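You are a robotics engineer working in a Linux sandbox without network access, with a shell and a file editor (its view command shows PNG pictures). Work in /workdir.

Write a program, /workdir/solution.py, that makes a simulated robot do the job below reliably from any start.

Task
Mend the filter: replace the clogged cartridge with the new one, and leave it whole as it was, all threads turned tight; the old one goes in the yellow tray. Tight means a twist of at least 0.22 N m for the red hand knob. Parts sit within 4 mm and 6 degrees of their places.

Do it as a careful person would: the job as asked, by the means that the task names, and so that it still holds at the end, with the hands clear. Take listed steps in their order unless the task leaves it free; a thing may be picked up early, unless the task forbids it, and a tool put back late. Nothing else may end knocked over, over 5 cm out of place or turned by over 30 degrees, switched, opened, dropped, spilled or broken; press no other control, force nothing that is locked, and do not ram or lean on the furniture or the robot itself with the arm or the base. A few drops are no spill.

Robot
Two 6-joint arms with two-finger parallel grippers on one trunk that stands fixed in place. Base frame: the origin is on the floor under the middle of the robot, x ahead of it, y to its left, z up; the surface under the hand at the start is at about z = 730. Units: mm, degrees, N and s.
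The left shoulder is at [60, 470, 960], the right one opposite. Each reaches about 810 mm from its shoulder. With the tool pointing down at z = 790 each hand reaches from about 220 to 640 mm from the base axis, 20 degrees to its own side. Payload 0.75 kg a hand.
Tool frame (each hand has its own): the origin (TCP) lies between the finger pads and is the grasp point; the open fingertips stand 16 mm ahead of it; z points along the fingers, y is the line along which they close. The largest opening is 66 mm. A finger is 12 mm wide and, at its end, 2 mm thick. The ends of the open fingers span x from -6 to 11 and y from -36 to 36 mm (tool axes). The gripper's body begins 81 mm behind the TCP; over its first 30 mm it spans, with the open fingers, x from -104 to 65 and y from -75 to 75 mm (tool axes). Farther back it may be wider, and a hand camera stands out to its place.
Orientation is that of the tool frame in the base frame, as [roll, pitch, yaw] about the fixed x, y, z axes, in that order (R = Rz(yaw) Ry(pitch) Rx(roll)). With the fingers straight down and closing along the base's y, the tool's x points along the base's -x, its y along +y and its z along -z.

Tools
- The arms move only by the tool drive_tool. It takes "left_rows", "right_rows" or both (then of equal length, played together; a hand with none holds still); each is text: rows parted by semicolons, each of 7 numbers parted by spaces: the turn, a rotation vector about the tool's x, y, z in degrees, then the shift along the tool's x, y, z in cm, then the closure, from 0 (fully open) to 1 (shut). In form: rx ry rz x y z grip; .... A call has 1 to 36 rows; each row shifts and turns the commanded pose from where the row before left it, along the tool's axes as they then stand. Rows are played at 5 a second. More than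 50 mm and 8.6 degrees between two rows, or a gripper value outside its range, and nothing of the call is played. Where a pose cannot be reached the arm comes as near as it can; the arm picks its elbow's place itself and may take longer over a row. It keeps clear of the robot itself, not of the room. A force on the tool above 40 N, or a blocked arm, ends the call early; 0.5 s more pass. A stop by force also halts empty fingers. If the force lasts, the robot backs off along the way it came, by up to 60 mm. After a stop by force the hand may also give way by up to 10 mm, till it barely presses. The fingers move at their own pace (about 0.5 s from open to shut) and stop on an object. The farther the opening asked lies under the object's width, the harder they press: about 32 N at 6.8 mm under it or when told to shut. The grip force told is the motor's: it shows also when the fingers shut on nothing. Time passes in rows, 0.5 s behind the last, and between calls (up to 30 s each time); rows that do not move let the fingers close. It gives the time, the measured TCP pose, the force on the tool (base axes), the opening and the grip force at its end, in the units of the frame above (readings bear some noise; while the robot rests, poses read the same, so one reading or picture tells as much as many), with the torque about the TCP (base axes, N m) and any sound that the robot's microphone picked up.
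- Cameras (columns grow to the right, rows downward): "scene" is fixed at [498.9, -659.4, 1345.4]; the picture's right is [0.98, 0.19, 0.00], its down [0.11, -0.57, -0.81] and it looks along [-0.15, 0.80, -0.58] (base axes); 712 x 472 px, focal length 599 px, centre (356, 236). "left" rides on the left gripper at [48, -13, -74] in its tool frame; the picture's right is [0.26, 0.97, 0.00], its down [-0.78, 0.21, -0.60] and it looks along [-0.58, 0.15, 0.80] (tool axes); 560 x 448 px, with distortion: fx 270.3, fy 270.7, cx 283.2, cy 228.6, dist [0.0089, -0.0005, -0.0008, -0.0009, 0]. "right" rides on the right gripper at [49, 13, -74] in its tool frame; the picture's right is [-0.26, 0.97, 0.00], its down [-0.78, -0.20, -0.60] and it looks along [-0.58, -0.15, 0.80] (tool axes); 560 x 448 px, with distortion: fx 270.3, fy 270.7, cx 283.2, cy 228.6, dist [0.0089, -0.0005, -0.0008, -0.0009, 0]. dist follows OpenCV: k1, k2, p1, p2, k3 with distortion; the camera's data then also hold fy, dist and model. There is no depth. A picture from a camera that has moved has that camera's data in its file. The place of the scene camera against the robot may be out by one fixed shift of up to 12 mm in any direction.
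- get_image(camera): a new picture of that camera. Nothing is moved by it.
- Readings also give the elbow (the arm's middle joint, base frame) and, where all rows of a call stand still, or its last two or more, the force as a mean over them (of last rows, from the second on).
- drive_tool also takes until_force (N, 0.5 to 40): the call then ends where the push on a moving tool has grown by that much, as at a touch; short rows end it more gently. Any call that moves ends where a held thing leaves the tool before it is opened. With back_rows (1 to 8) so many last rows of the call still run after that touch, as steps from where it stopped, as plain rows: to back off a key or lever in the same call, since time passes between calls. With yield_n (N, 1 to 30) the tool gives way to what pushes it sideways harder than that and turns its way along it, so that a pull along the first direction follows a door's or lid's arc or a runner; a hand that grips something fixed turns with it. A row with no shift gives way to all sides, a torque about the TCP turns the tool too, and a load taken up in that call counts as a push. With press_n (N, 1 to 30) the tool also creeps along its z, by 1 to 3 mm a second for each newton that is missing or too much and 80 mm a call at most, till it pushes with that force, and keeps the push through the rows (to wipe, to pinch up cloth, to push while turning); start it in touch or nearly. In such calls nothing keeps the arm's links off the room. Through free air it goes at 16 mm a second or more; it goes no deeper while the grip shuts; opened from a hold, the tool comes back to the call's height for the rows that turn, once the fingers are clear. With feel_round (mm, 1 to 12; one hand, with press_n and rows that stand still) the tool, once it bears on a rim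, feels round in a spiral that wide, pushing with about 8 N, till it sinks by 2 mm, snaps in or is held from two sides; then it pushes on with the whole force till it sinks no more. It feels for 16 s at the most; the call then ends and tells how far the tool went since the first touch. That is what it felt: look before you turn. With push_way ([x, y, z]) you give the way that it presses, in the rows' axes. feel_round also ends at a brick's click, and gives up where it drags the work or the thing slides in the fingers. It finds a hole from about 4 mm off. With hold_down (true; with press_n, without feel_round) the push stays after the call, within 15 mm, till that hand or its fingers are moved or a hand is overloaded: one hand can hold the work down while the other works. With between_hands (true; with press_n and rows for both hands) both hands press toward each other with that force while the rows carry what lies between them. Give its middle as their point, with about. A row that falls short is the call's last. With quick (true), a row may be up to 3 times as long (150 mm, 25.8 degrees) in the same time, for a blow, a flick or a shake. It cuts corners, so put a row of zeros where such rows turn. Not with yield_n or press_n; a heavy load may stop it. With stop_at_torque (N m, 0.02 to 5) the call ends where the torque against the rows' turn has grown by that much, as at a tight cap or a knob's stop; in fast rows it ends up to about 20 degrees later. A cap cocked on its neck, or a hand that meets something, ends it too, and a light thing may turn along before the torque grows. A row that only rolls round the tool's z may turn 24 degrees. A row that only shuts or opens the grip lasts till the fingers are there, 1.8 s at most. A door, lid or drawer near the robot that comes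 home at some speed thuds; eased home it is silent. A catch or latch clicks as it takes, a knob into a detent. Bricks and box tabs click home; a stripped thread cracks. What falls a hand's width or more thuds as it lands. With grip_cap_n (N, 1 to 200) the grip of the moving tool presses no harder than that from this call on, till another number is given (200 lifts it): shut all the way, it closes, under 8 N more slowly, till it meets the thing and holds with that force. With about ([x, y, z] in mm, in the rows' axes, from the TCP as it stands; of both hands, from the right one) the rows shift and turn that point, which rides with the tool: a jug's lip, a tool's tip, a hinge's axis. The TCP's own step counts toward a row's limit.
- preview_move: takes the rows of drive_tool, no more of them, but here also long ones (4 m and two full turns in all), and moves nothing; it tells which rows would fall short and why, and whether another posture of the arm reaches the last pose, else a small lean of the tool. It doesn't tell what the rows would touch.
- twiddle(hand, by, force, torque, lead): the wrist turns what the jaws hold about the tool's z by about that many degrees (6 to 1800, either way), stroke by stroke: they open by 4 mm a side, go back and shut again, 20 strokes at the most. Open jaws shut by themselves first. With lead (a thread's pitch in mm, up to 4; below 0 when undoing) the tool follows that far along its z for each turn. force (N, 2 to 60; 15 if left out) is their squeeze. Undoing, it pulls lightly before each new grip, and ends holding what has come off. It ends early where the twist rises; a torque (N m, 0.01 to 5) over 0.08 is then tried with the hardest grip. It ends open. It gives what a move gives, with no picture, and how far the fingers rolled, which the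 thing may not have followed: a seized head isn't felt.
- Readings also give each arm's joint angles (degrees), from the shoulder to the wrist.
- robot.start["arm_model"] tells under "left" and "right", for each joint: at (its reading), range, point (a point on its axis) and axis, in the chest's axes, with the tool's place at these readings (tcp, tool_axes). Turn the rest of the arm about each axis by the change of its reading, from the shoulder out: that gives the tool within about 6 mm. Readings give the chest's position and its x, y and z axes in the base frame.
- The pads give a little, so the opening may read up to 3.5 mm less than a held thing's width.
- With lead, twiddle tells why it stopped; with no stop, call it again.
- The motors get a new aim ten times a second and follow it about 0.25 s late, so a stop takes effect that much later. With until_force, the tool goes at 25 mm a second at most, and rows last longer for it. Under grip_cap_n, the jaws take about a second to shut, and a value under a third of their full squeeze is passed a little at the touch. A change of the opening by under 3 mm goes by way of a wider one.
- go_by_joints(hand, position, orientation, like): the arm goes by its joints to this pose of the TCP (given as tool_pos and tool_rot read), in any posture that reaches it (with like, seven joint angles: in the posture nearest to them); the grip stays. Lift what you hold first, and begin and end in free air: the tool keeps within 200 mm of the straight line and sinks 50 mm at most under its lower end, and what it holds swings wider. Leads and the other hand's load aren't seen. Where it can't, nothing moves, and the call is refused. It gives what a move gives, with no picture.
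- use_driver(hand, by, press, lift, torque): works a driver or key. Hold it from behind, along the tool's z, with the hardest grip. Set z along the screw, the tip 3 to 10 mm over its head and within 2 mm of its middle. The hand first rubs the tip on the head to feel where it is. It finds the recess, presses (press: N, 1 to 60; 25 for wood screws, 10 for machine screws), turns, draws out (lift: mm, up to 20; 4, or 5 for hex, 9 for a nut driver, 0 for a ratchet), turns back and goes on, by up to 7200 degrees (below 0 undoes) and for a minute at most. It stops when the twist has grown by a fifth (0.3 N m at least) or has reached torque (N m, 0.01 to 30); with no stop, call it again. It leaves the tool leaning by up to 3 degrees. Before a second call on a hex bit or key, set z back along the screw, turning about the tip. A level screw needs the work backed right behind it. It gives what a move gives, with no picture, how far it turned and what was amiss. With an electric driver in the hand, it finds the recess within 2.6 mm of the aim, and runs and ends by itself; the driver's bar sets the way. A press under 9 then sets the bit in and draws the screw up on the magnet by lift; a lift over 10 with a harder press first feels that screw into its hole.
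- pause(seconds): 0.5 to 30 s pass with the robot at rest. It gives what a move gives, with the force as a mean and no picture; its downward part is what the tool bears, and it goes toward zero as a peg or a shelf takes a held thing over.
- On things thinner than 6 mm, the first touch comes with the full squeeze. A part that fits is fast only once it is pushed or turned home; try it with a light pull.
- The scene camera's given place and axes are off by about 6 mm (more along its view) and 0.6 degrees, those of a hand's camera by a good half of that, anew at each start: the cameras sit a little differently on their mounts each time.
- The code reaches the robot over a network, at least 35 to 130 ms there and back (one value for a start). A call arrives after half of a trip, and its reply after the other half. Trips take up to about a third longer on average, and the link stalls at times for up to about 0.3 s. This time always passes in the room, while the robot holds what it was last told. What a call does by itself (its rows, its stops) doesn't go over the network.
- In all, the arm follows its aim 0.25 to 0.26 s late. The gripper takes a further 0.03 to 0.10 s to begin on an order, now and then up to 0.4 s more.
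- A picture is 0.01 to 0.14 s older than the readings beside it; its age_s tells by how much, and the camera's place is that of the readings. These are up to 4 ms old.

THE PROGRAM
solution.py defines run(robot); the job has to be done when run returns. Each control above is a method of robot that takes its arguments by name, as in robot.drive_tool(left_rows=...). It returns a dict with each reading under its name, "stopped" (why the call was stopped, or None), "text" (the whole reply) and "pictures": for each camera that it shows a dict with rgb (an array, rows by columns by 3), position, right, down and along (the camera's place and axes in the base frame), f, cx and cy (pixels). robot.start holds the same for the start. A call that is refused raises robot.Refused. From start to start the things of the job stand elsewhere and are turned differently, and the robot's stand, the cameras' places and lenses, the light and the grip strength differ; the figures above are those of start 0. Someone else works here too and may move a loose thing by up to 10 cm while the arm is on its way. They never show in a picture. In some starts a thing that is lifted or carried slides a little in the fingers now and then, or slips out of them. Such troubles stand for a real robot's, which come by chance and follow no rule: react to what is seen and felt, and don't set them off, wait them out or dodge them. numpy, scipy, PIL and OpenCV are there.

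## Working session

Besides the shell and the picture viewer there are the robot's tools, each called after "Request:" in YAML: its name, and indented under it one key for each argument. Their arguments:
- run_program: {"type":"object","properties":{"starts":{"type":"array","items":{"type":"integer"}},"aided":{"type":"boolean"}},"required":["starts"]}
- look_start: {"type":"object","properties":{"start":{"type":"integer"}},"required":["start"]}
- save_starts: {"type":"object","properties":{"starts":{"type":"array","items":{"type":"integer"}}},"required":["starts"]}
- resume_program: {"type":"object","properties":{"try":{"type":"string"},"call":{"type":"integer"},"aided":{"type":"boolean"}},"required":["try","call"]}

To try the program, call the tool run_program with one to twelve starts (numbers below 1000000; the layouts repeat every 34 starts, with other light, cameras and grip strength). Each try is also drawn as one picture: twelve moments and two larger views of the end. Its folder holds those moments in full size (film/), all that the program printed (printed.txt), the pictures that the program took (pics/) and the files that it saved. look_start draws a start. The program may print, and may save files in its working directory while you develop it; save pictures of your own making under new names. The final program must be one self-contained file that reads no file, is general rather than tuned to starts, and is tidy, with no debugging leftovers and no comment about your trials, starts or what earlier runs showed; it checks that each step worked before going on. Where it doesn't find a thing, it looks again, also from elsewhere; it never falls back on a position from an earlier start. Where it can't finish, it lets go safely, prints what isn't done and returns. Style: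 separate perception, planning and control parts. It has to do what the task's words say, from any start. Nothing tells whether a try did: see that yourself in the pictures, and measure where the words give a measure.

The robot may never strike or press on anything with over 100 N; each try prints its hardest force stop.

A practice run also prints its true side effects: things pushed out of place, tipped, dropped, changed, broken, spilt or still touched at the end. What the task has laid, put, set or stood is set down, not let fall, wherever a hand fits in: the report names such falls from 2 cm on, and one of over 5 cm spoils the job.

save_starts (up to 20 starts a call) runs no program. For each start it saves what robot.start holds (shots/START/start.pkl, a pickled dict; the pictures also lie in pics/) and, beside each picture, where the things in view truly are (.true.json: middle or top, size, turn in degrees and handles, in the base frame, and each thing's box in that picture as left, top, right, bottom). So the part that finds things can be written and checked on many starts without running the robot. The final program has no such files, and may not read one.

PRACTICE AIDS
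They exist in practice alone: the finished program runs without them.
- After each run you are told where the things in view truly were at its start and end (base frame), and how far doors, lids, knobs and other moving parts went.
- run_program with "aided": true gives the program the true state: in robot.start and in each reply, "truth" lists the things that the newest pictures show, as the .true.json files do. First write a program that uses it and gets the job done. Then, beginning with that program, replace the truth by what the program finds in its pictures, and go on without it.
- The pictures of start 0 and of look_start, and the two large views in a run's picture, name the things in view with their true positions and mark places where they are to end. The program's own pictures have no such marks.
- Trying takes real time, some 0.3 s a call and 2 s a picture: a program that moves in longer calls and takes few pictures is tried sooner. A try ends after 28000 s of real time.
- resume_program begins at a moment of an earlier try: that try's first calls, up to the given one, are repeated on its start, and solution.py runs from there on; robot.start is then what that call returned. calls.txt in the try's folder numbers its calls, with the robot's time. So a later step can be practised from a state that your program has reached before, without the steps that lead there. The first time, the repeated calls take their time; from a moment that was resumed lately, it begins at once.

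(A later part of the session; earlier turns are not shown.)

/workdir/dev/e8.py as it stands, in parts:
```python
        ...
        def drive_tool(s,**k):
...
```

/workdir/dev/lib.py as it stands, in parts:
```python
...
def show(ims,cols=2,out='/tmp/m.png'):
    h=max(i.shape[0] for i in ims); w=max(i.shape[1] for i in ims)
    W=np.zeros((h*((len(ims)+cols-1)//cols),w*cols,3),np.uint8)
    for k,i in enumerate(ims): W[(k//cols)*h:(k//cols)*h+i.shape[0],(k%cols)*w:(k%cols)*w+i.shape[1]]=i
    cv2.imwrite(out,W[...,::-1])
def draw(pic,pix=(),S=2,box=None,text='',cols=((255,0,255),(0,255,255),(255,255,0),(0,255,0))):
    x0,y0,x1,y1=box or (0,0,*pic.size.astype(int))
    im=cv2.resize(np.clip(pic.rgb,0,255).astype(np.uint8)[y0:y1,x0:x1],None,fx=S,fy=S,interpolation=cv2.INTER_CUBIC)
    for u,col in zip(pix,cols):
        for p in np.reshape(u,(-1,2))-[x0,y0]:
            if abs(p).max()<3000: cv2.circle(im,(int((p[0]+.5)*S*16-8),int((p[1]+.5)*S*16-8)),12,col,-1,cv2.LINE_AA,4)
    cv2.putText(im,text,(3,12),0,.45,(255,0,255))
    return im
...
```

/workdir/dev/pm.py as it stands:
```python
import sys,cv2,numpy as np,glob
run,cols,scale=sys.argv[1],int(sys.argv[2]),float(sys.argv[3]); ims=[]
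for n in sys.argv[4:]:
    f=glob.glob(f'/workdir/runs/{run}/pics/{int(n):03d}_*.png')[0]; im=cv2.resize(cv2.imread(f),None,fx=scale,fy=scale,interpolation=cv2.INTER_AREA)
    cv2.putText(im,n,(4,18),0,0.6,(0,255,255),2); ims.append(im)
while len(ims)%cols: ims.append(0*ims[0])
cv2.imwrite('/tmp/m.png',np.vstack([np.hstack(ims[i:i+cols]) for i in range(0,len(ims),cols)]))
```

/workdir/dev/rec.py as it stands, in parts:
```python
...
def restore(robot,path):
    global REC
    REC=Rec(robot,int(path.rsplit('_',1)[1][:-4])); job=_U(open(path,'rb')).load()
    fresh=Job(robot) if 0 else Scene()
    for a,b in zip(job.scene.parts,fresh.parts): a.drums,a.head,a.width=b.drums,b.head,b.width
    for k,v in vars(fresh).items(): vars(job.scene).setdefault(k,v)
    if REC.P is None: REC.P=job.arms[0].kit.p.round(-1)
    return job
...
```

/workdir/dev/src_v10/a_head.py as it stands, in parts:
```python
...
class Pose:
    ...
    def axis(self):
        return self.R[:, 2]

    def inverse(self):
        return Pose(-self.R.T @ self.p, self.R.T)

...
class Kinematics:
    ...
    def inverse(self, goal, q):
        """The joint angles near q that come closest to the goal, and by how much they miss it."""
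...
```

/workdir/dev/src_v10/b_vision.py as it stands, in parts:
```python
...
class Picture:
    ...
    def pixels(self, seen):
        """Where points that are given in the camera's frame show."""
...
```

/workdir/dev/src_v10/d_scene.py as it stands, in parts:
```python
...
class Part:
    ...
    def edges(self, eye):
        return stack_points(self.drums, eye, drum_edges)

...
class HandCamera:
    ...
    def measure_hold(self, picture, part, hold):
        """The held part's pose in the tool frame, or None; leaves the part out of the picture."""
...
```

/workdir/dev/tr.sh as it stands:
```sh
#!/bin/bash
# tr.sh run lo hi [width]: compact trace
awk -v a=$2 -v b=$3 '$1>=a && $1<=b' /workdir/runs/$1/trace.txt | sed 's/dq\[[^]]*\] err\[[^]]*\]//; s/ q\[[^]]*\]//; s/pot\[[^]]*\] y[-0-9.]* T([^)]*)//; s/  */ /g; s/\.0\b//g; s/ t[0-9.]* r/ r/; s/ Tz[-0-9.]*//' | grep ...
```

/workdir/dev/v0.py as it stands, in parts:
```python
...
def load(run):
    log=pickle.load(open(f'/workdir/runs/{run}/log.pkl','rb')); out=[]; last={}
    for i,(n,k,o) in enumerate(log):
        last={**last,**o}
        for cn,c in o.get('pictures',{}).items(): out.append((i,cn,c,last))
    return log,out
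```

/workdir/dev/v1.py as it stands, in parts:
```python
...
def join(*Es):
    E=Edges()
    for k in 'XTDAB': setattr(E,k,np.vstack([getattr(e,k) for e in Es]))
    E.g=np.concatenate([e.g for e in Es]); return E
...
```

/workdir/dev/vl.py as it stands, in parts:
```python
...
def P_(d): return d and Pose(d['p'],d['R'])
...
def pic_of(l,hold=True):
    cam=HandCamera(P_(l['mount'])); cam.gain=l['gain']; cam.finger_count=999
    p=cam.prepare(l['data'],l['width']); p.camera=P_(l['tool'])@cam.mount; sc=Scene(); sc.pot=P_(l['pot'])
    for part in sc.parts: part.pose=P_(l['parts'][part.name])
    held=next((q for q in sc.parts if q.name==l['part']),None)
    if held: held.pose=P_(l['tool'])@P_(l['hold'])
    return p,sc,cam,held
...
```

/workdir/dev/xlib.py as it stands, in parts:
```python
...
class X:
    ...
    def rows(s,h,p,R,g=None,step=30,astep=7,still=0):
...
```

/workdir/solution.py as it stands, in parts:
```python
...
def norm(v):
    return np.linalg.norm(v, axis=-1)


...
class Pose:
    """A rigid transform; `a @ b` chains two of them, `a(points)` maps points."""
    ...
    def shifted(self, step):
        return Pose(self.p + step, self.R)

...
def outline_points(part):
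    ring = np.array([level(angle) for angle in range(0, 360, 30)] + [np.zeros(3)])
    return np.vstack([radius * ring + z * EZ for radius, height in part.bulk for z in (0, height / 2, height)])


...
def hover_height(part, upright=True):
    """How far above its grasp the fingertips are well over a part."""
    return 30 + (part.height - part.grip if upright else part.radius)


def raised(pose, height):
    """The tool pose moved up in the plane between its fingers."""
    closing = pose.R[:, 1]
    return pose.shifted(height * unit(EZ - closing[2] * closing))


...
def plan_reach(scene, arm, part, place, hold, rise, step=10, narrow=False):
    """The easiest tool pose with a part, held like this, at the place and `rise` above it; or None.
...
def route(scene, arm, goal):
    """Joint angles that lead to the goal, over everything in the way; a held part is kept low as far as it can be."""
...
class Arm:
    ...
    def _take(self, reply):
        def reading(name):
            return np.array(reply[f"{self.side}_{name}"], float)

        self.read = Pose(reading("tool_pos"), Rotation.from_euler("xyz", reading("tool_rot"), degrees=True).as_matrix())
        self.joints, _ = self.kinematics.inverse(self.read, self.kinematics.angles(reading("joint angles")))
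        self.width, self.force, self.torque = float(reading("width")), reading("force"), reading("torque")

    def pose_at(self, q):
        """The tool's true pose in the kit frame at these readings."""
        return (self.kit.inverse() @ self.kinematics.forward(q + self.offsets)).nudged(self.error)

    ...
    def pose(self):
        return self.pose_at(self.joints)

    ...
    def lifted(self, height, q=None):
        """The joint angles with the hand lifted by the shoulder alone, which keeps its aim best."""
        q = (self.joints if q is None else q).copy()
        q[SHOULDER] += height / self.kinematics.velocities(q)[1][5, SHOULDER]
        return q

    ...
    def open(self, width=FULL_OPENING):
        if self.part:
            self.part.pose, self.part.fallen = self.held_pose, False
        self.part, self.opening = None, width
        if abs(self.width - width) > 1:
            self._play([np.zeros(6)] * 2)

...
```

Request:
run_program:
  starts: [310]
  aided: true

```text
start 310: the program ran to its end; ended at 226 s after 102 calls; force stops 0; side effects: none; picture: runs/033_start310/film.png
truly, at the start (base frame, mm): new cartridge middle [601.0, -220.0, 756.0], turned 87.0 degrees; filter hood middle [420.0, -50.0, 834.0], turned -90.0 degrees; red hand knob middle [420.0, -50.0, 885.0], turned -90.0 degrees; clogged cartridge middle [420.0, -50.0, 804.0], turned -90.0 degrees; yellow tray top [420.0, 195.0, 746.0], turned -90.0 degrees; dust filter pot middle [420.0, -50.0, 813.0], turned -90.0 degrees; yellow tray middle [420.0, 195.0, 757.0], turned -90.0 degrees; filter kit board middle [410.0, -50.0, 736.0], turned -90.0 degrees
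truly, at the end (base frame, mm): new cartridge middle [385.0, -174.0, 784.0], turned -142.0 degrees; filter hood middle [480.0, -240.0, 780.0], turned -110.0 degrees; red hand knob middle [329.0, -260.0, 754.0], turned -10.0 degrees; clogged cartridge middle [420.0, -50.0, 804.0], turned -90.0 degrees; yellow tray top [420.0, 195.0, 746.0], turned -90.0 degrees; dust filter pot middle [420.0, -50.0, 813.0], turned -90.0 degrees; filter kit board middle [410.0, -50.0, 736.0], turned -90.0 degrees; yellow tray middle [420.0, 195.0, 757.0], turned -90.0 degrees; spindle leaflet middle [524.0, 680.0, 863.0], turned -90.0 degrees
DONE
```

```bash
cd /workdir && dev/tr.sh 033_start310 88 103 190; python3 dev/pm.py 033_start310 3 0.75 $(ls runs/033_start310/pics/*.png | tail -3 | sed 's/.*pics\///; s/_.*//')
```

```text
88 r r7 p[ -92.3 -210.1 800.1] F[-2. -1.8 -0.8] w65.9 tilt[-0.5 0.4] 
89 look r 1 b57/57 pl0/0 
89 follow knob True [ -91.6 -211.1 753.5] tilt0 T(-91 -210 754 y-10 t0)
89 == take_off hood
89 == pick right hood 
90 r r17 p[ 1.5 0.4 896.5] F[ 1.6 3. -0.1] w65.9 tilt[10.2 5.1] 
91 look r 1 b96/96 pl9/10 
91 follow hood True [ -0.2 0.1 834.6] tilt0 T(0 0 834 y-90 t0)
92 r r8 p[ -0.4 -2. 869.8] F[ 1.7 1.2 -0.4] w65.9 tilt[9.9 5.7] 
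93 look r 1 b65/65 pl0/0 
93 follow hood True [ -0.2 0.1 834.5] tilt0 T(0 0 834 y-90 t0)
94 r r4 p[ -0.4 0.4 869.8] F[4.1 5.2 1. ] w65.9 tilt[10. 6.4] 
95 r r3 p[ -0.4 0.2 869.8] F[ 0.6 2. -0.5] w39.2 tilt[9.9 6.5] 
95 == lift_off right
96 r r12 p[ -0.1 0.5 965.7] F[-0.3 -0.6 -5. ] w39.2 held[ -0.5 0.7 891.8][ 0.4 -0.1] 
96 == stand_aside right 
96 == put right [ 60. -190. 742.]
97 r r19 p[ 58.5 -188. 845.4] F[ 0.8 1.7 -2.6] w39.2 held[ 58.6 -187.6 771.6][ 0. -0.3] 
98 look r 1 b76/100 pl17/26 hold[ 0. -0.1 0. ] lean11.4,-0.8 mid[ 59.5 -188.3 809.4] T(59 -188 810 y-110 t0)
98 == set_down right [ 60. -190. 742.]
99 r r8 p[ 60.7 -189.8 815.9] F[-2.4 0.3 16. ] w39.2 held[ 60.7 -189.6 741.8][-0.1 -0.1] 
100 r r2 p[ 60.4 -189.4 816. ] F[-0.2 0.2 0.5] w65.9 tilt[11. 3.] 
101 r r7 p[ 59.5 -191.2 849.7] F[-2.3 -0.5 -1.9] w65.9 tilt[10.6 3.1] 
102 look r 1 b95/132 pl18/26 
102 follow hood True [ 60.4 -189.6 780.2] tilt0 T(60 -190 780 y-110 t0)
```

View /tmp/m.png

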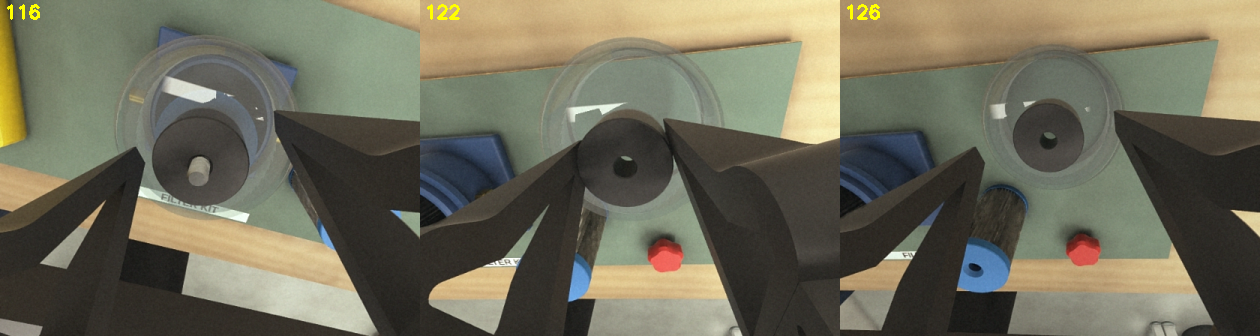

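```bash
cd /workdir && cat > dev/peek.py <<'E'
def run(robot):
    s=robot.start
    print(' | '.join(l for l in s['text'].split('\n') if l.startswith(('t:','right_tool','right_force','right_width')) or not l.startswith(('left_','right_','chest','truth')))[:600])
    seen={}
    for c in ('right','scene'):
        o=robot.get_image(camera=c)
        for t in o.get('truth',[]):
            if 'centre' in t and t['name'] in ('filter hood','new cartridge','red hand knob','dust filter pot','clogged cartridge'): seen[t['name']]=(t['centre'],t['yaw'],t['tilt'])
    print(seen)
E
cp dev/peek.py solution.py
```

```text
(no output)
```

Request:
resume_program:
  try: "032_start310"
  call: 98
  aided: true

```text
start 310: the program ran to its end; ended at 213 s after 2 calls; force stops 0; side effects: filter hood is still touched; picture: runs/034_start310/film.png
truly, at the start (base frame, mm): new cartridge middle [601.0, -220.0, 756.0], turned 87.0 degrees; filter hood middle [420.0, -50.0, 834.0], turned -90.0 degrees; red hand knob middle [420.0, -50.0, 885.0], turned -90.0 degrees; clogged cartridge middle [420.0, -50.0, 804.0], turned -90.0 degrees; yellow tray top [420.0, 195.0, 746.0], turned -90.0 degrees; dust filter pot middle [420.0, -50.0, 813.0], turned -90.0 degrees; yellow tray middle [420.0, 195.0, 757.0], turned -90.0 degrees; filter kit board middle [410.0, -50.0, 736.0], turned -90.0 degrees
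truly, at the end (base frame, mm): new cartridge middle [382.0, -174.0, 784.0], turned -145.0 degrees; filter hood middle [420.0, -52.0, 929.0], turned -90.0 degrees; red hand knob middle [330.0, -267.0, 754.0], turned -11.0 degrees; clogged cartridge middle [420.0, -50.0, 804.0], turned -90.0 degrees; yellow tray top [420.0, 195.0, 746.0], turned -90.0 degrees; dust filter pot middle [420.0, -50.0, 813.0], turned -90.0 degrees; filter kit board middle [410.0, -50.0, 736.0], turned -90.0 degrees; yellow tray middle [420.0, 195.0, 757.0], turned -90.0 degrees; spindle leaflet middle [524.0, 680.0, 863.0], turned -90.0 degrees
t: 213.0 | right_tool_pos: [421.5, -56.0, 966.7] | right_tool_rot: [179.0, -10.2, 28.7] | right_force: [-1.3, -0.2, -4.4] | right_width: 39.2 | right joints allow a turn about the tool's z of: [330.0, -10.0]
{'new cartridge': ([382.0, -174.0, 784.0], -145.0, 0), 'filter hood': ([420.0, -52.0, 929.0], -90.0, 1), 'red hand knob': ([330.0, -267.0, 754.0], -11.0, 0), 'clogged cartridge': ([420.0, -50.0, 804.0], -90.0, 0), 'dust filter pot': ([420.0, -50.0, 813.0], -90.0, 0)}
```

Request:
resume_program:
  try: "032_start310"
  call: 99
  aided: true

```text
start 310: the program ran to its end; ended at 218 s after 2 calls; force stops 0; side effects: filter hood is still touched; picture: runs/035_start310/film.png
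truly, at the start (base frame, mm): new cartridge middle [601.0, -220.0, 756.0], turned 87.0 degrees; filter hood middle [420.0, -50.0, 834.0], turned -90.0 degrees; red hand knob middle [420.0, -50.0, 885.0], turned -90.0 degrees; clogged cartridge middle [420.0, -50.0, 804.0], turned -90.0 degrees; yellow tray top [420.0, 195.0, 746.0], turned -90.0 degrees; dust filter pot middle [420.0, -50.0, 813.0], turned -90.0 degrees; yellow tray middle [420.0, 195.0, 757.0], turned -90.0 degrees; filter kit board middle [410.0, -50.0, 736.0], turned -90.0 degrees
truly, at the end (base frame, mm): new cartridge middle [405.0, -249.0, 769.0], turned 176.0 degrees; filter hood middle [453.0, -242.0, 823.0], turned -107.0 degrees; red hand knob middle [330.0, -267.0, 754.0], turned -11.0 degrees; clogged cartridge middle [420.0, -50.0, 804.0], turned -90.0 degrees; yellow tray top [420.0, 195.0, 746.0], turned -90.0 degrees; dust filter pot middle [420.0, -50.0, 813.0], turned -90.0 degrees; filter kit board middle [410.0, -50.0, 736.0], turned -90.0 degrees; gold trimming burr middle [335.0, 690.0, 773.0], turned -90.0 degrees; yellow tray middle [420.0, 195.0, 757.0], turned -90.0 degrees; spindle leaflet middle [524.0, 680.0, 863.0], turned -90.0 degrees
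t: 217.8 | right_tool_pos: [480.0, -242.3, 845.9] | right_tool_rot: [179.8, -10.8, 8.4] | right_force: [0.4, -1.2, -2.4] | right_width: 38.6 | right joints allow a turn about the tool's z of: [330.0, -20.0]
{'new cartridge': ([405.0, -249.0, 769.0], 176.0, 90), 'filter hood': ([453.0, -242.0, 823.0], -107.0, 59), 'red hand knob': ([330.0, -267.0, 754.0], -11.0, 0), 'clogged cartridge': ([420.0, -50.0, 804.0], -90.0, 0), 'dust filter pot': ([420.0, -50.0, 813.0], -90.0, 0)}
```

```bash
cd /workdir && cp dev/final_032.py solution.py && cat dev/lib.py | head -20; cat > dev/rt.py <<'E'
exec(open('/workdir/dev/lib.py').read())
exec(open('/workdir/dev/rec.py').read())
import os; os.chdir('/tmp')
slim,looks=pickle.load(open('/workdir/runs/033_start310/log.pkl','rb'))
class RB:
    start=slim[0][2]; Refused=Exception
job=restore(RB,'/workdir/runs/033_start310/ck_89.pkl')
arm=job.near; scene=job.scene
print('new',scene.new.pose.p,'knob',scene.knob.pose.p)
L={l['n']:l for l in looks}
arm._take(slim[96][2]); arm.part=scene.hood; scene.hood.fitted=False
arm.hold=Pose(**L[98]['hold'])
base=scene.new.pose
for d in [(0,0),(-3,0),(-1,0),(2,0),(-3,3),(-3,-3)]:
  for dz in (0,-1,-2,2):
    scene.new.pose=base.shifted((*d,0))
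    q0=arm.joints.copy(); arm.joints=arm.lifted(dz)
    place=Pose((60,-190,742)); rise=hover_height(arm.part)
    plan=plan_reach(scene,arm,arm.part,place,arm.hold,rise)
    path=route(scene,arm,raised(plan.pose,rise))
    pts=arm.hold(outline_points(arm.part))
    H=np.array([(arm.pose_at(q)@arm.hold).p for q in path])
    g=[max(norm((h-scene.new.pose.p)[:2])-76,h[2]-827) for h in H]
    print(d,dz,len(path),'gap to new %.1f'%min(g),'at',H[np.argmin(g)].round(),'xmin %.0f'%H[:,0].min())
    arm.joints=q0
E
python3 dev/rt.py
```

```text
import glob,pickle,sys
for _f in sorted(glob.glob('/workdir/src/*.py')): exec(open(_f).read())
np.set_printoptions(precision=2, suppress=True, linewidth=220)
def loadlog(run): return pickle.load(open(sorted(glob.glob(f'/workdir/runs/{run}*/log.pkl'),key=len)[0],'rb'))
def rpose(o,h): return Pose(o[h+'_tool_pos'],Rotation.from_euler('xyz',o[h+'_tool_rot'],degrees=True).as_matrix())
def show(ims,cols=2,out='/tmp/m.png'):
    h=max(i.shape[0] for i in ims); w=max(i.shape[1] for i in ims)
    W=np.zeros((h*((len(ims)+cols-1)//cols),w*cols,3),np.uint8)
    for k,i in enumerate(ims): W[(k//cols)*h:(k//cols)*h+i.shape[0],(k%cols)*w:(k%cols)*w+i.shape[1]]=i
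    cv2.imwrite(out,W[...,::-1])
def draw(pic,pix=(),S=2,box=None,text='',cols=((255,0,255),(0,255,255),(255,255,0),(0,255,0))):
    x0,y0,x1,y1=box or (0,0,*pic.size.astype(int))
    im=cv2.resize(np.clip(pic.rgb,0,255).astype(np.uint8)[y0:y1,x0:x1],None,fx=S,fy=S,interpolation=cv2.INTER_CUBIC)
    for u,col in zip(pix,cols):
        for p in np.reshape(u,(-1,2))-[x0,y0]:
            if abs(p).max()<3000: cv2.circle(im,(int((p[0]+.5)*S*16-8),int((p[1]+.5)*S*16-8)),12,col,-1,cv2.LINE_AA,4)
    cv2.putText(im,text,(3,12),0,.45,(255,0,255))
    return im
def joints_trace(log,h,lo=0,hi=999):
    st=log[0][2]; K=Kinematics(st,h); c=rpose(st,h); qp=K.rest; up=K.rest; out=[]
new [ -35.9 -124.   741.6] knob [ -91.6 -211.1  741.5]
(0, 0) 0 16 gap to new 16.2 at [  56. -119.  773.] xmin 7
(0, 0) -1 17 gap to new 15.0 at [  54. -110.  773.] xmin 7
(0, 0) -2 17 gap to new 14.9 at [  54. -110.  773.] xmin 7
(0, 0) 2 16 gap to new 16.3 at [  56. -119.  773.] xmin 7
(-3, 0) 0 16 gap to new 19.2 at [  56. -119.  773.] xmin 7
(-3, 0) -1 17 gap to new 18.0 at [  54. -110.  773.] xmin 7
(-3, 0) -2 17 gap to new 17.9 at [  54. -110.  773.] xmin 7
(-3, 0) 2 16 gap to new 19.3 at [  56. -119.  773.] xmin 7
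(-1, 0) 0 16 gap to new 17.2 at [  56. -119.  773.] xmin 7
(-1, 0) -1 17 gap to new 16.0 at [  54. -110.  773.] xmin 7
(-1, 0) -2 17 gap to new 15.9 at [  54. -110.  773.] xmin 7
(-1, 0) 2 16 gap to new 17.3 at [  56. -119.  773.] xmin 7
(2, 0) 0 16 gap to new 14.2 at [  56. -119.  773.] xmin 7
(2, 0) -1 17 gap to new 13.1 at [  54. -110.  773.] xmin 7
(2, 0) -2 17 gap to new 13.0 at [  54. -110.  773.] xmin 7
(2, 0) 2 16 gap to new 14.3 at [  56. -119.  773.] xmin 7
(-3, 3) 0 16 gap to new 19.1 at [  56. -119.  773.] xmin 7
(-3, 3) -1 17 gap to new 17.6 at [  54. -110.  773.] xmin 7
(-3, 3) -2 17 gap to new 17.5 at [  54. -110.  773.] xmin 7
(-3, 3) 2 16 gap to new 19.2 at [  56. -119.  773.] xmin 7
(-3, -3) 0 16 gap to new 19.4 at [  56. -119.  773.] xmin 7
(-3, -3) -1 17 gap to new 18.5 at [  54. -110.  773.] xmin 7
(-3, -3) -2 17 gap to new 18.4 at [  54. -110.  773.] xmin 7
(-3, -3) 2 16 gap to new 19.5 at [  56. -119.  773.] xmin 7
```

```bash
cd /workdir && cat src/b_vision.py | sed -n 1,279p | grep -n "^def \|^class \|    def " ; grep -c "hold not seen" runs/029_start*/trace.txt | tr '\n' ' '; cat dev/vl.py; cat dev/rg.py | head -60; sed -n 30,80p dev/mock.py
```

```text
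15:def tone(rgb):
25:def alike(tones, wanted):
31:def sample(image, pixels):
36:class Picture:
39:    def __init__(self, data, gain=1.0):
51:    def pixels(self, seen):
62:    def project(self, points):
65:    def shows(self, pixels, margin=3):
70:    def hull(self, seen):
74:    def cover(self, seen, rim=4):
80:    def rays(self, pixels):
85:    def on_level(self, pixels, z):
91:class Edges:
94:    def __init__(self, points=(), tangents=EX, inward=EY, inner=None, outer=None):
100:    def _parts(self):
103:    def __len__(self):
106:    def __getitem__(self, chosen):
109:    def __add__(self, other):
112:    def within(self, colours):
116:    def placed(self, pose):
120:def line_edge(a, b, inward, inner, outer, count):
126:def behind_cylinder(points, eye, foot, radius, height):
136:def edge_frames(picture, edges, to_camera):
147:def edge_score(a, b, inner, outer):
159:def find_edges(picture, at, normal, along, inner, outer, reach):
178:class Estimate:
181:    def __init__(self, pose, covariance):
185:class Match:
188:    def __init__(self, count, tried):
192:def spread(*deviations):
204:def fit_poses(priors, views, reach=12):
213:    def poses(guess):
216:    def misses(guess):
240:def pair_edges(picture, model, to_camera, reach):
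253:def rate_guesses(picture, model, places, gap=4):
267:def fit_pose(picture, model, place, covariance, guesses, reach=8, gap=4):
274:def grid(*spans):
runs/029_start238/trace.txt:0 runs/029_start239/trace.txt:0 runs/029_start240/trace.txt:0 runs/029_start242/trace.txt:0 runs/029_start245/trace.txt:0 runs/029_start246/trace.txt:0 runs/029_start247/trace.txt:0 runs/029_start248/trace.txt:0 runs/029_start251/trace.txt:0 runs/029_start259/trace.txt:0 runs/029_start265/trace.txt:0 runs/029_start270/trace.txt:0 """view logged looks with the model drawn in: vl.py run cols scale n1 n2 ..."""
exec(open('/workdir/dev/lib.py').read())
def P_(d): return d and Pose(d['p'],d['R'])
def looks(run): return {l['n']:l for l in loadlog(run)[1] if l['n'] or l['side']=='left'}
def pic_of(l,hold=True):
    cam=HandCamera(P_(l['mount'])); cam.gain=l['gain']; cam.finger_count=999
    p=cam.prepare(l['data'],l['width']); p.camera=P_(l['tool'])@cam.mount; sc=Scene(); sc.pot=P_(l['pot'])
    for part in sc.parts: part.pose=P_(l['parts'][part.name])
    held=next((q for q in sc.parts if q.name==l['part']),None)
    if held: held.pose=P_(l['tool'])@P_(l['hold'])
    return p,sc,cam,held
def overlay(l,S=1,plain=False,box=None):
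    p,sc,cam,held=pic_of(l); eye=p.camera.p
    e=board_edges(eye)+pot_edges(sc.pot.inverse()(eye)).placed(sc.pot); vis=lambda pts: p.project(pts[p.camera.inverse()(pts)[:,2]>10])
    parts=[q.edges(q.pose.inverse()(eye)).placed(q.pose).points for q in sc.parts if q.pose is not None]
    return draw(p,[] if plain else [vis(e.points),vis(np.vstack(parts))],S=S,text=f"{l['n']} {l['side']} {l['part']}",box=box)
if __name__=='__main__':
    L=looks(sys.argv[1]); show([overlay(L[abs(int(n))],float(sys.argv[3]),n.startswith('-')) for n in sys.argv[4:]],int(sys.argv[2]))
"""regression on logged looks: build cache once (/tmp/rg.pkl), then evaluate track and measure_hold"""
import sys; A=sys.argv[1:]; __name__='x'
exec(open('/workdir/dev/vl.py').read())
import os,collections
TRUE = {"old cartridge": "clogged cartridge", "new cartridge": "new cartridge", "hood": "filter hood", "knob": "red hand knob"}
if not os.path.exists('/tmp/rg.pkl'):
    C=[]; rng=np.random.default_rng(0)
    for run in sorted(os.path.basename(os.path.dirname(f)) for a in ('016','017','020','021','024','027','028') for f in glob.glob(f'/workdir/runs/{a}*/log.pkl')):
        if run=='021_start43': continue
        for n,l in looks(run).items():
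            if l['P'] is None or not l['truth']: continue
            p,sc,cam,held=pic_of(l)
            if held:
                t=l['truth'].get(TRUE[held.name])
                if t and l['located'] and norm(held.middle-(vec(*t['centre'])-l['P']))<15 and (held.name!='knob' or rng.random()<.3) and (held.name!='hood' or rng.random()<.3): C.append((run,n,held.name,'held',l))
                continue
            for q in sc.parts:
                t=l['truth'].get(TRUE[q.name])
                if not t or q.pose is None: continue
                T=vec(*t['centre'])-l['P']
                if norm(q.middle-T)>12 or norm((P_(l['tool']).p-T)[:2])>55: continue
                top=max((x for x in sc.parts if x.pose is not None and norm((x.middle-T)[:2])<10),key=lambda x:x.middle[2],default=None)
                if top is not q: continue
                if t['tilt']<5 and q.name in('knob','hood') and rng.random()>(.12 if q.name=='knob' else .25): continue
                C.append((run,n,q.name,'rest',l))
    pickle.dump(C,open('/tmp/rg.pkl','wb'))
C=pickle.load(open('/tmp/rg.pkl','rb')); S=collections.defaultdict(list); F=collections.defaultdict(list); rng=np.random.default_rng(0)
for run,n,name,kind,l in C:
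    if A and name not in A[0]: continue
    p,sc,cam,held=pic_of(l); q=next(q for q in sc.parts if q.name==name); t=l['truth'][TRUE[name]]; T=vec(*t['centre'])-l['P']
    tt=min(t['tilt'],180-t['tilt']) if q.reversible else t['tilt']; cls='up' if tt<15 else 'other'
    def err(pose):
        tl=angle_between(pose.axis,EZ); tl=min(tl,180-tl) if q.reversible else tl
        return [*(q.middle_at(pose)-T),tl-tt]
    if kind=='held':
        last=[]; _f=fit_pose
        def fit_pose(*a,**k):
            r=_f(*a,**k); last.append(r[1]); return r
        h=cam.measure_hold(p,q,P_(l['hold'])); fit_pose=_f; m=last[-1]
        S[name,kind,cls].append((m.share,m.count,run[9:],n,err(P_(l['tool'])@(h or P_(l['hold'])))))
    else:
        q.fitted=sc.over_stud(q.pose); pose,m=sc.track(p,q,q.pose); S[name,kind,cls].append((m.share,m.count,run[9:],n,err(pose)))
        pose,m=sc.track(p,q,q.pose.shifted(level(rng.uniform(0,360))*rng.uniform(20,50)))
        if norm(pose.p-q.pose.p)>10 and m.count>=22: F[name,kind,cls].append((-m.share,m.count,run[9:],n))
for k,v in sorted(S.items()):
    e=np.array([x[4] for x in v]); print(*k,len(v),'mean',e.mean(0).round(1),'sd',e.std(0).round(1),'max',abs(e).max(0).round(0)); print('    low',*[f"{a:.2f}/{b}@{r}:{n}" for a,b,r,n,_ in sorted(v)[:5]],'| false',*[f"{-a:.2f}/{b}@{r}:{n}" for a,b,r,n in sorted(F[k])[:3]])
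_sd=Job.set_down
def sd(self,arm,place,*a,**k):
    p=plan_reach(self.scene,arm,arm.part,place,arm.hold,hover_height(arm.part)); OUT.append(f"{arm.side[0]}:{arm.part.name[:3]}->({place.p[0]:.0f},{place.p[1]:.0f}){'' if place.axis[2]>.9 else 't%.0f'%angle_between(place.axis,EZ)}c{p.cost if p else -1:.0f}"+(f"q{arm.solve(p.pose)[0][3:].round()}" if p and p.pose.axis[2]>-.9 else '')); _sd(self,arm,place,*a,**k)
Job.set_down=sd
_pk=Job.pick
def pk(self,arm,part,plan):
    OUT.append(f"{arm.side[0]}^{part.name[:3]}{np.degrees(np.arctan2(plan.hold.axis[0],-plan.hold.axis[2])):.0f} c{plan.cost:.0f}"+(f" lean{np.degrees(np.arctan2(plan.hold.axis[0],-plan.hold.axis[2])):.0f} yz{plan.pose.R[2,1]:.2f} q{arm.solve(plan.pose)[0][3:].round()}" if not part.upright else '')); return _pk(self,arm,part,plan)
Job.pick=pk
def setup(s):
    r=R(); r.start=st=pickle.load(open(f'/workdir/shots/{s}/start.pkl','rb')); T={}
    for c in ('scene','left','right'):
        for t in json.load(open(f'/workdir/shots/{s}/pics/000_{c}.true.json'))['things']:
            if 'centre' in t: T[t['name']]=t
    P=vec(*T['filter kit board']['centre'][:2],0)+(10,0,0); j=Job(r); n=T['new cartridge']
    for a in j.arms: a.kit=Pose(P)
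    j.scene.stand=STAND_EDGE-P
    Rn=turn((n['yaw']+90)*EZ)@turn(n['tilt']*EY)
    if n['tilt'] and Rn[:2,2]@(vec(*n['centre'])-P)[:2]<0: Rn=Rn@UPSIDE_DOWN
    j.scene.new.pose=Pose(vec(*n['centre'])-P-Rn@(42.5*EZ),Rn)
    j.near=min(j.arms,key=lambda a:norm(to_shoulder(a,0*EZ))+20*(a.side=='left'))
    return j,P
if __name__=='__main__':
  for s in [int(a) for a in sys.argv[1:]] or range(34):
    j,P=setup(s); OUT.clear(); t0=time.time()
    try:
        for name,step in j.steps()[1:]: step()
    except Trouble as e: OUT.append(f'!!! {name}: {e}')
    print(s,P[:2],j.near.side,*OUT,f'{time.time()-t0:.1f}s rows',sum(getattr(a,'rows',0) for a in j.arms),flush=True)
```

```bash
cd /workdir && sed -n 134,279p src/b_vision.py; cat > dev/t124.py <<'E'
__name__='x'
exec(open('/workdir/dev/vl.py').read())
import json,time
from PIL import Image
l=looks('033_start310')[98]
d=dict(l['data']); d['rgb']=np.array(Image.open('/workdir/runs/032_start310/pics/124_right.png').convert('RGB'))
l2=dict(l,data=d,width=38.6)
ims=[]
for ll in (l,l2):
    p,sc,cam,held=pic_of(ll); _f=fit_pose
    def fit_pose(*a,**k):
        r=_f(*a,**k); ax=r[0].pose.axis; print('  try',r[1].count,round(r[1].share,2),r[0].pose.p,round(np.degrees(np.arctan2(ax[0],-ax[2])))); return r
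    t0=time.time(); h=cam.measure_hold(p,held,P_(l['hold'])); fit_pose=_f
    print(h and (h.p,h.axis),time.time()-t0)
    to=cam.mount.inverse()@(h or P_(l['hold']))
    ims.append(draw(p,[p.pixels(to(held.edges(to.inverse().p).points))],S=2,box=(160,100,440,400)))
show(ims)
E
python3 dev/t124.py
```

```text
def edge_frames(picture, edges, to_camera):
    """Each edge point's pixel, its outward normal and tangent there, and whether it is in view."""
    seen = to_camera(edges.points)
    at = picture.pixels(seen)
    along = unit(picture.pixels(to_camera(edges.points + 0.3 * edges.tangents)) - at)
    normal = np.column_stack([-along[:, 1], along[:, 0]])
    inward = picture.pixels(to_camera(edges.points + 0.3 * edges.inward)) - at
    normal *= np.where((normal * inward).sum(1) > 0, -1, 1)[:, None]
    return at, normal, along, (seen[:, 2] > 15) & picture.shows(at)


def edge_score(a, b, inner, outer):
    """How well tones a and b fit the two sides of an edge; an unknown outer side is any other tone."""
    least = np.where(np.isnan(outer[..., 0]), 0.26, 0.12)
    outer = np.where(np.isnan(outer), b, outer)
    step = inner - outer
    size = np.maximum(norm(step), least)
    strength = ((a - b) * step).sum(-1) / size ** 2
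    astray = norm(a - b - strength[..., None] * step) / size
    misfit = np.maximum(norm(a - inner), norm(b - outer)) / (0.17 + 0.25 * size)
    return np.clip(strength, 0, 1.2) * np.exp(-0.5 * ((astray / 0.6) ** 2 + misfit ** 2))


def find_edges(picture, at, normal, along, inner, outer, reach):
    """Searches along each normal; gives the edge's offset in pixels and how well it fits."""
    gap = 4
    steps = np.arange(-reach - 3, reach + 3.01, 0.5)
    line = at[:, None] + steps[:, None] * normal[:, None]
    profile = sum(sample(picture.rgb, line + k * along[:, None]) for k in (-1.2, 0, 1.2)) / 3
    tones = tone(profile)
    score = edge_score(tones[:, :-2 * gap], tones[:, 2 * gap:], inner[:, None], outer[:, None])
    best = (score * np.exp(-0.5 * (steps[gap:-gap] / (1.5 * reach)) ** 2)).argmax(1)
    rows = np.arange(len(at))
    contrast = profile[rows, best] - profile[rows, best + 2 * gap]
    slope = -gaussian_filter1d((profile * contrast[:, None]).sum(2), 1.6, axis=1, order=1, mode="nearest")
    near = abs(np.arange(len(steps)) - (best + gap)[:, None]) <= gap
    peak = np.clip(np.where(near, slope, -np.inf).argmax(1), 1, len(steps) - 2)
    before, top, after = (slope[rows, peak + k] for k in (-1, 0, 1))
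    fine = np.clip(0.5 * (before - after) / np.minimum(before - 2 * top + after, -1e-9), -1, 1)
    return steps[peak] + 0.5 * fine, score[rows, best] * (top >= before) * (top >= after)


class Estimate:
    """A pose with the covariance of its turn and shift."""

    def __init__(self, pose, covariance):
        self.pose, self.covariance = pose, covariance


class Match:
    """How many of a model's edge points were looked for in a picture, and how many agree."""

    def __init__(self, count, tried):
        self.count, self.tried, self.share = count, tried, count / max(tried, 1)


def spread(*deviations):
    return np.diag(np.square(np.array(deviations, float)))


SEARCH_STAGES = ((18, 6), (12, 4), (8, 2), (5, 1), (3, 0.6), (2, 0.4))     # reach and tolerance in pixels


GLARE = 0.15        # the weight of an outline that is found too far in, where glare hides a glossy part's rim

Pairs = namedtuple("Pairs", "points found normals glossy tried")


def fit_poses(priors, views, reach=12):
    """Refines several estimates together; gives them and a Match for each view.

    A view is (picture, model, place): model(eye) gives the edges that show from a point in the
    model's frame, and place(*poses) maps that frame into the camera's.
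    """
    prior = block_diag(*(np.linalg.inv(estimate.covariance) for estimate in priors))
    twist = np.zeros(len(prior))

    def poses(guess):
        return [estimate.pose.nudged(part) for estimate, part in zip(priors, guess.reshape(-1, 6))]

    def misses(guess):
        moved = poses(guess)
        return [((picture.pixels(place(*moved)(pair.points)) - pair.found) * pair.normals).sum(1)
                for (picture, _, place), pair in zip(views, pairs)]

    for search, tolerance in (stage for stage in SEARCH_STAGES if stage[0] <= reach):
        pairs = [pair_edges(picture, model, place(*poses(twist)), search) for picture, model, place in views]
        miss = np.concatenate(misses(twist))
        J = np.column_stack([(np.concatenate(misses(twist + 1e-3 * e)) - miss) / 1e-3 for e in np.eye(len(twist))])
        glossy = np.concatenate([pair.glossy for pair in pairs])
        for _ in range(4):
            weight = np.where(glossy & (miss > 0.3), GLARE, 1) / (1 + (miss / tolerance) ** 2)
            information = J.T @ (weight[:, None] * J) + prior
            step = -np.linalg.solve(information, J.T @ (weight * miss) + prior @ twist)
            twist, miss = twist + step, miss + J @ step
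    covariance = np.linalg.inv(information)
    estimates = [Estimate(pose, covariance[6 * k:6 * k + 6, 6 * k:6 * k + 6]) for k, pose in enumerate(poses(twist))]
    matches = []
    for miss, (picture, _, place), pair in zip(misses(twist), views, pairs):
        tolerance = np.maximum(0.8, 0.5 * picture.focal[0] / place(*poses(twist))(pair.points)[:, 2])
        matches.append(Match(int((abs(miss - 0.5 * tolerance * pair.glossy) < tolerance).sum()), pair.tried))
    return estimates, matches


def pair_edges(picture, model, to_camera, reach):
    """A model's points, the pixels where their edges were found, the normals there, and how many should show."""
    edges = model(to_camera.inverse().p)
    at, normal, along, shown = edge_frames(picture, edges, to_camera)
    edges, at, normal, along = edges[shown], at[shown], normal[shown], along[shown]
    if not len(edges):
        return Pairs(edges.points, at, normal, np.zeros(0, bool), 0)
    offset, score = find_edges(picture, at, normal, along, edges.inner, edges.outer, reach)
    good = score > 0.2
    found, tried = at + offset[:, None] * normal, (~edges.within(PLEATED) & (good | ~edges.within(MIRRORING))).sum()
    return Pairs(edges.points[good], found[good], normal[good], edges.within(GLOSSY)[good], tried)


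def rate_guesses(picture, model, places, gap=4):
    """How well a model's edges agree with the picture at each of many similar places in the camera's frame."""
    middle = places[len(places) // 2]
    edges = model(middle.inverse().p)
    if not len(edges):
        return np.zeros(len(places))
    normal = edge_frames(picture, edges, middle)[1]
    seen = np.array([place(edges.points) for place in places])
    at = picture.pixels(seen)
    score = edge_score(sample(picture.tones, at - gap * normal), sample(picture.tones, at + gap * normal),
                       edges.inner, edges.outer)
    return (score * (seen[..., 2] > 15) * picture.shows(at)).sum(1)


def fit_pose(picture, model, place, covariance, guesses, reach=8, gap=4):
    """Takes the best of the guesses at one pose and refines it; gives an Estimate and a Match."""
    best = rate_guesses(picture, model, [place(guess) for guess in guesses], gap).argmax() if len(guesses) > 1 else 0
    estimates, matches = fit_poses([Estimate(guesses[best], covariance)], [(picture, model, place)], reach)
    return estimates[0], matches[0]


def grid(*spans):
    """All combinations of offsets; each span is (largest offset, step). The middle row is zero."""
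    axes = [np.arange(-(reach // step), reach // step + 1) * step for reach, step in spans]
    return np.stack(np.meshgrid(*axes, indexing="ij"), -1).reshape(-1, len(spans))


  try 46 0.92 [-0.   -0.19 -0.03] 11
(array([-14.35,   1.2 ,  72.61]), array([ 0.19, -0.02, -0.98])) 0.012134552001953125
  try 29 0.62 [-0.12  0.57 -1.3 ] 17
(array([-22.33,   2.39,  69.33]), array([ 0.3 , -0.02, -0.95])) 0.01146245002746582
```

View /tmp/m.png

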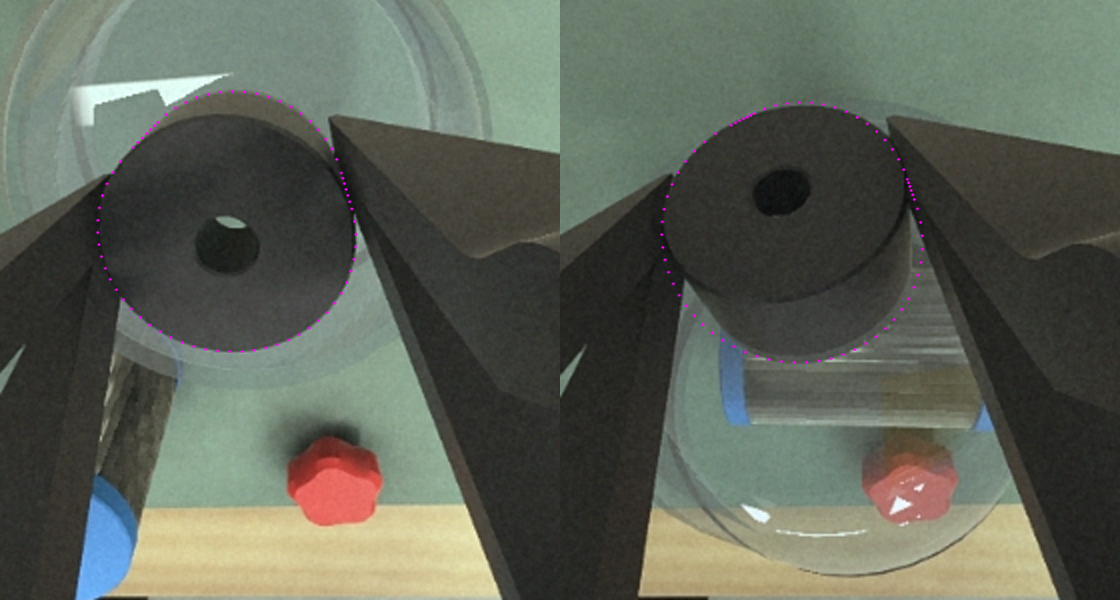

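```bash
cd /workdir && sed -n 94,99p runs/033_start310/calls.txt | tr '\n' ';'; cat >> dev/rt.py <<'E'
print()
scene.new.pose=base.shifted((-2,0,0)); arm.joints=arm.lifted(-1.3)
plan=plan_reach(scene,arm,arm.part,place,arm.hold,rise); path=route(scene,arm,raised(plan.pose,rise))
for q in path:
    h=arm.pose_at(q)@arm.hold; print(h.p.round(),np.degrees(h.axis[:2]).round(),q.round(1))
print(arm.sag,arm.slack)
print(slim[97][1]['right_rows'][:200])
E
python3 dev/rt.py | tail -22
```

```text
94 210.5 s drive_tool;95 211.9 s drive_tool;96 214.8 s drive_tool;97 219.5 s drive_tool;98 219.6 s get_image;99 221.8 s drive_tool;(-3, -3) -2 17 gap to new 18.4 at [  54. -110.  773.] xmin 7
(-3, -3) 2 16 gap to new 19.5 at [  56. -119.  773.] xmin 7

[  7. -11. 889.] [-0. -0.] [ 49.2  34.   58.9  -4.   77.9 157.9]
[ 22. -37. 890.] [-0.  0.] [ 46.2  32.   62.3  -4.2  76.5 157.3]
[ 36. -64. 890.] [-0.  0.] [ 43.2  30.   65.7  -4.4  75.2 156.7]
[ 48. -91. 890.] [-0.  0.] [ 40.2  28.   69.   -4.6  73.8 156.1]
[  52. -104.  889.] [-0.  0.] [ 38.9  27.1  70.5  -4.7  73.2 155.8]
[  54. -110.  889.] [-0.  0.] [ 38.3  26.7  71.2  -4.7  72.9 155.7]
[  55. -109.  878.] [-0.  0.] [ 38.3  27.3  72.3  -4.8  71.1 155.5]
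[  57. -108.  849.] [-0.  0.] [ 38.3  29.1  75.1  -5.   66.6 155. ]
[  57. -107.  820.] [-0.  0.] [ 38.3  30.8  78.   -5.2  62.1 154.5]
[  56. -108.  791.] [-0.  0.] [ 38.3  32.5  80.8  -5.5  57.5 154.1]
[  55. -109.  779.] [-0.  0.] [ 38.3  33.3  82.   -5.6  55.5 153.8]
[  54. -110.  773.] [-0.  0.] [ 38.3  33.7  82.6  -5.6  54.6 153.8]
[  56. -120.  773.] [-0.  0.] [ 37.2  32.8  84.1  -5.7  53.9 153.5]
[  59. -147.  773.] [-0.  0.] [ 34.6  30.7  87.9  -5.8  52.3 153. ]
[  60. -173.  773.] [-0.  0.] [ 31.9  28.6  91.6  -5.9  50.7 152.5]
[  60. -185.  773.] [-0.  0.] [ 30.7  27.6  93.3  -6.   50.  152.3]
[  60. -190.  773.] [-0.  0.] [ 30.2  27.2  94.   -6.   49.6 152.1]
[-0.1 -0.1  0.3 -0.4 -0.2 -0.3] [0.2 1.2 0.3 0.1 0.1 0. ]
-0.8358 -0.5772 1.3458 -0.0908 1.5895 0.8580 0.5758; -0.7799 0.1078 3.2173 0.1382 3.2718 0.0054 0.5758; -0.7798 0.1005 3.2078 0.0649 3.2387 0.0317 0.5758; -0.7793 0.0932 3.1984 -0.0087 3.2023 0.0580 0
```

```bash
cd /workdir && cat > dev/peek2.py <<'E'
import pickle,os
def run(robot):
    slim,_=pickle.load(open('/workdir/runs/033_start310/log.pkl','rb'))
    k=dict(slim[97][1]); rows=k.pop('right_rows').split(';')
    n=int(open('/workdir/dev/peek_n.txt').read().split()[0])
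    for part in (rows[:n],rows[n:]):
        if not part: continue
        s=robot.drive_tool(right_rows=';'.join(part),**k)
        seen={}
        for c in ('right','scene'):
            for t in robot.get_image(camera=c).get('truth',[]):
                if 'centre' in t and t['name'] in ('filter hood','new cartridge','dust filter pot'): seen[t['name']]=(t['centre'],t['yaw'],t['tilt'])
        print(len(part),s['right_tool_pos'],s['right_force'],s['right_width'],s['stopped'],seen)
E
cp dev/peek2.py solution.py; echo 4 > dev/peek_n.txt
```

```text
(no output)
```

Request:
resume_program:
  try: "032_start310"
  call: 98
  aided: true

```text
start 310: the program ran to its end; ended at 218 s after 6 calls; force stops 0; side effects: filter hood is still touched; picture: runs/036_start310/film.png
truly, at the start (base frame, mm): new cartridge middle [601.0, -220.0, 756.0], turned 87.0 degrees; filter hood middle [420.0, -50.0, 834.0], turned -90.0 degrees; red hand knob middle [420.0, -50.0, 885.0], turned -90.0 degrees; clogged cartridge middle [420.0, -50.0, 804.0], turned -90.0 degrees; yellow tray top [420.0, 195.0, 746.0], turned -90.0 degrees; dust filter pot middle [420.0, -50.0, 813.0], turned -90.0 degrees; yellow tray middle [420.0, 195.0, 757.0], turned -90.0 degrees; filter kit board middle [410.0, -50.0, 736.0], turned -90.0 degrees
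truly, at the end (base frame, mm): new cartridge middle [382.0, -174.0, 784.0], turned -145.0 degrees; filter hood middle [480.0, -244.0, 812.0], turned -110.0 degrees; red hand knob middle [330.0, -267.0, 754.0], turned -11.0 degrees; clogged cartridge middle [420.0, -50.0, 804.0], turned -90.0 degrees; yellow tray top [420.0, 195.0, 746.0], turned -90.0 degrees; dust filter pot middle [420.0, -50.0, 813.0], turned -90.0 degrees; filter kit board middle [410.0, -50.0, 736.0], turned -90.0 degrees; gold trimming burr middle [335.0, 690.0, 773.0], turned -90.0 degrees; yellow tray middle [420.0, 195.0, 757.0], turned -90.0 degrees; spindle leaflet middle [524.0, 680.0, 863.0], turned -90.0 degrees
4 [473.7, -154.2, 964.2] [5.0, 5.1, -1.8] 39.2 None {'new cartridge': ([382.0, -174.0, 784.0], -145.0, 0), 'filter hood': ([472.0, -151.0, 926.0], -101.0, 1), 'dust filter pot': ([420.0, -50.0, 813.0], -90.0, 0)}
15 [480.8, -246.9, 850.0] [-0.3, -0.1, -2.5] 39.2 None {'new cartridge': ([382.0, -174.0, 784.0], -145.0, 0), 'filter hood': ([480.0, -244.0, 812.0], -110.0, 1), 'dust filter pot': ([420.0, -50.0, 813.0], -90.0, 0)}
```

```bash
cd /workdir && sed "s/    n=int(open.*/    v=rows[0].split(); v[5]=str(float(v[5])+0.5); rows[0]=' '.join(v); n=99/" dev/peek2.py > solution.py
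```

```text
(no output)
```

Request:
resume_program:
  try: "032_start310"
  call: 98
  aided: true

```text
start 310: the program ran to its end; ended at 218 s after 3 calls; force stops 0; side effects: filter hood is still touched; picture: runs/037_start310/film.png
truly, at the start (base frame, mm): new cartridge middle [601.0, -220.0, 756.0], turned 87.0 degrees; filter hood middle [420.0, -50.0, 834.0], turned -90.0 degrees; red hand knob middle [420.0, -50.0, 885.0], turned -90.0 degrees; clogged cartridge middle [420.0, -50.0, 804.0], turned -90.0 degrees; yellow tray top [420.0, 195.0, 746.0], turned -90.0 degrees; dust filter pot middle [420.0, -50.0, 813.0], turned -90.0 degrees; yellow tray middle [420.0, 195.0, 757.0], turned -90.0 degrees; filter kit board middle [410.0, -50.0, 736.0], turned -90.0 degrees
truly, at the end (base frame, mm): new cartridge middle [382.0, -175.0, 784.0], turned -146.0 degrees; filter hood middle [454.0, -246.0, 821.0], turned -108.0 degrees; red hand knob middle [330.0, -267.0, 754.0], turned -11.0 degrees; clogged cartridge middle [420.0, -49.0, 804.0], turned -90.0 degrees; yellow tray top [420.0, 195.0, 746.0], turned -90.0 degrees; dust filter pot middle [420.0, -50.0, 813.0], turned -90.0 degrees; filter kit board middle [410.0, -50.0, 736.0], turned -90.0 degrees; gold trimming burr middle [335.0, 690.0, 773.0], turned -90.0 degrees; yellow tray middle [420.0, 195.0, 757.0], turned -90.0 degrees; spindle leaflet middle [524.0, 680.0, 863.0], turned -90.0 degrees
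19 [480.2, -245.9, 843.8] [1.4, 1.4, -2.3] 38.6 None {'new cartridge': ([382.0, -175.0, 784.0], -146.0, 0), 'filter hood': ([454.0, -246.0, 821.0], -108.0, 58), 'dust filter pot': ([420.0, -50.0, 813.0], -90.0, 0)}
```

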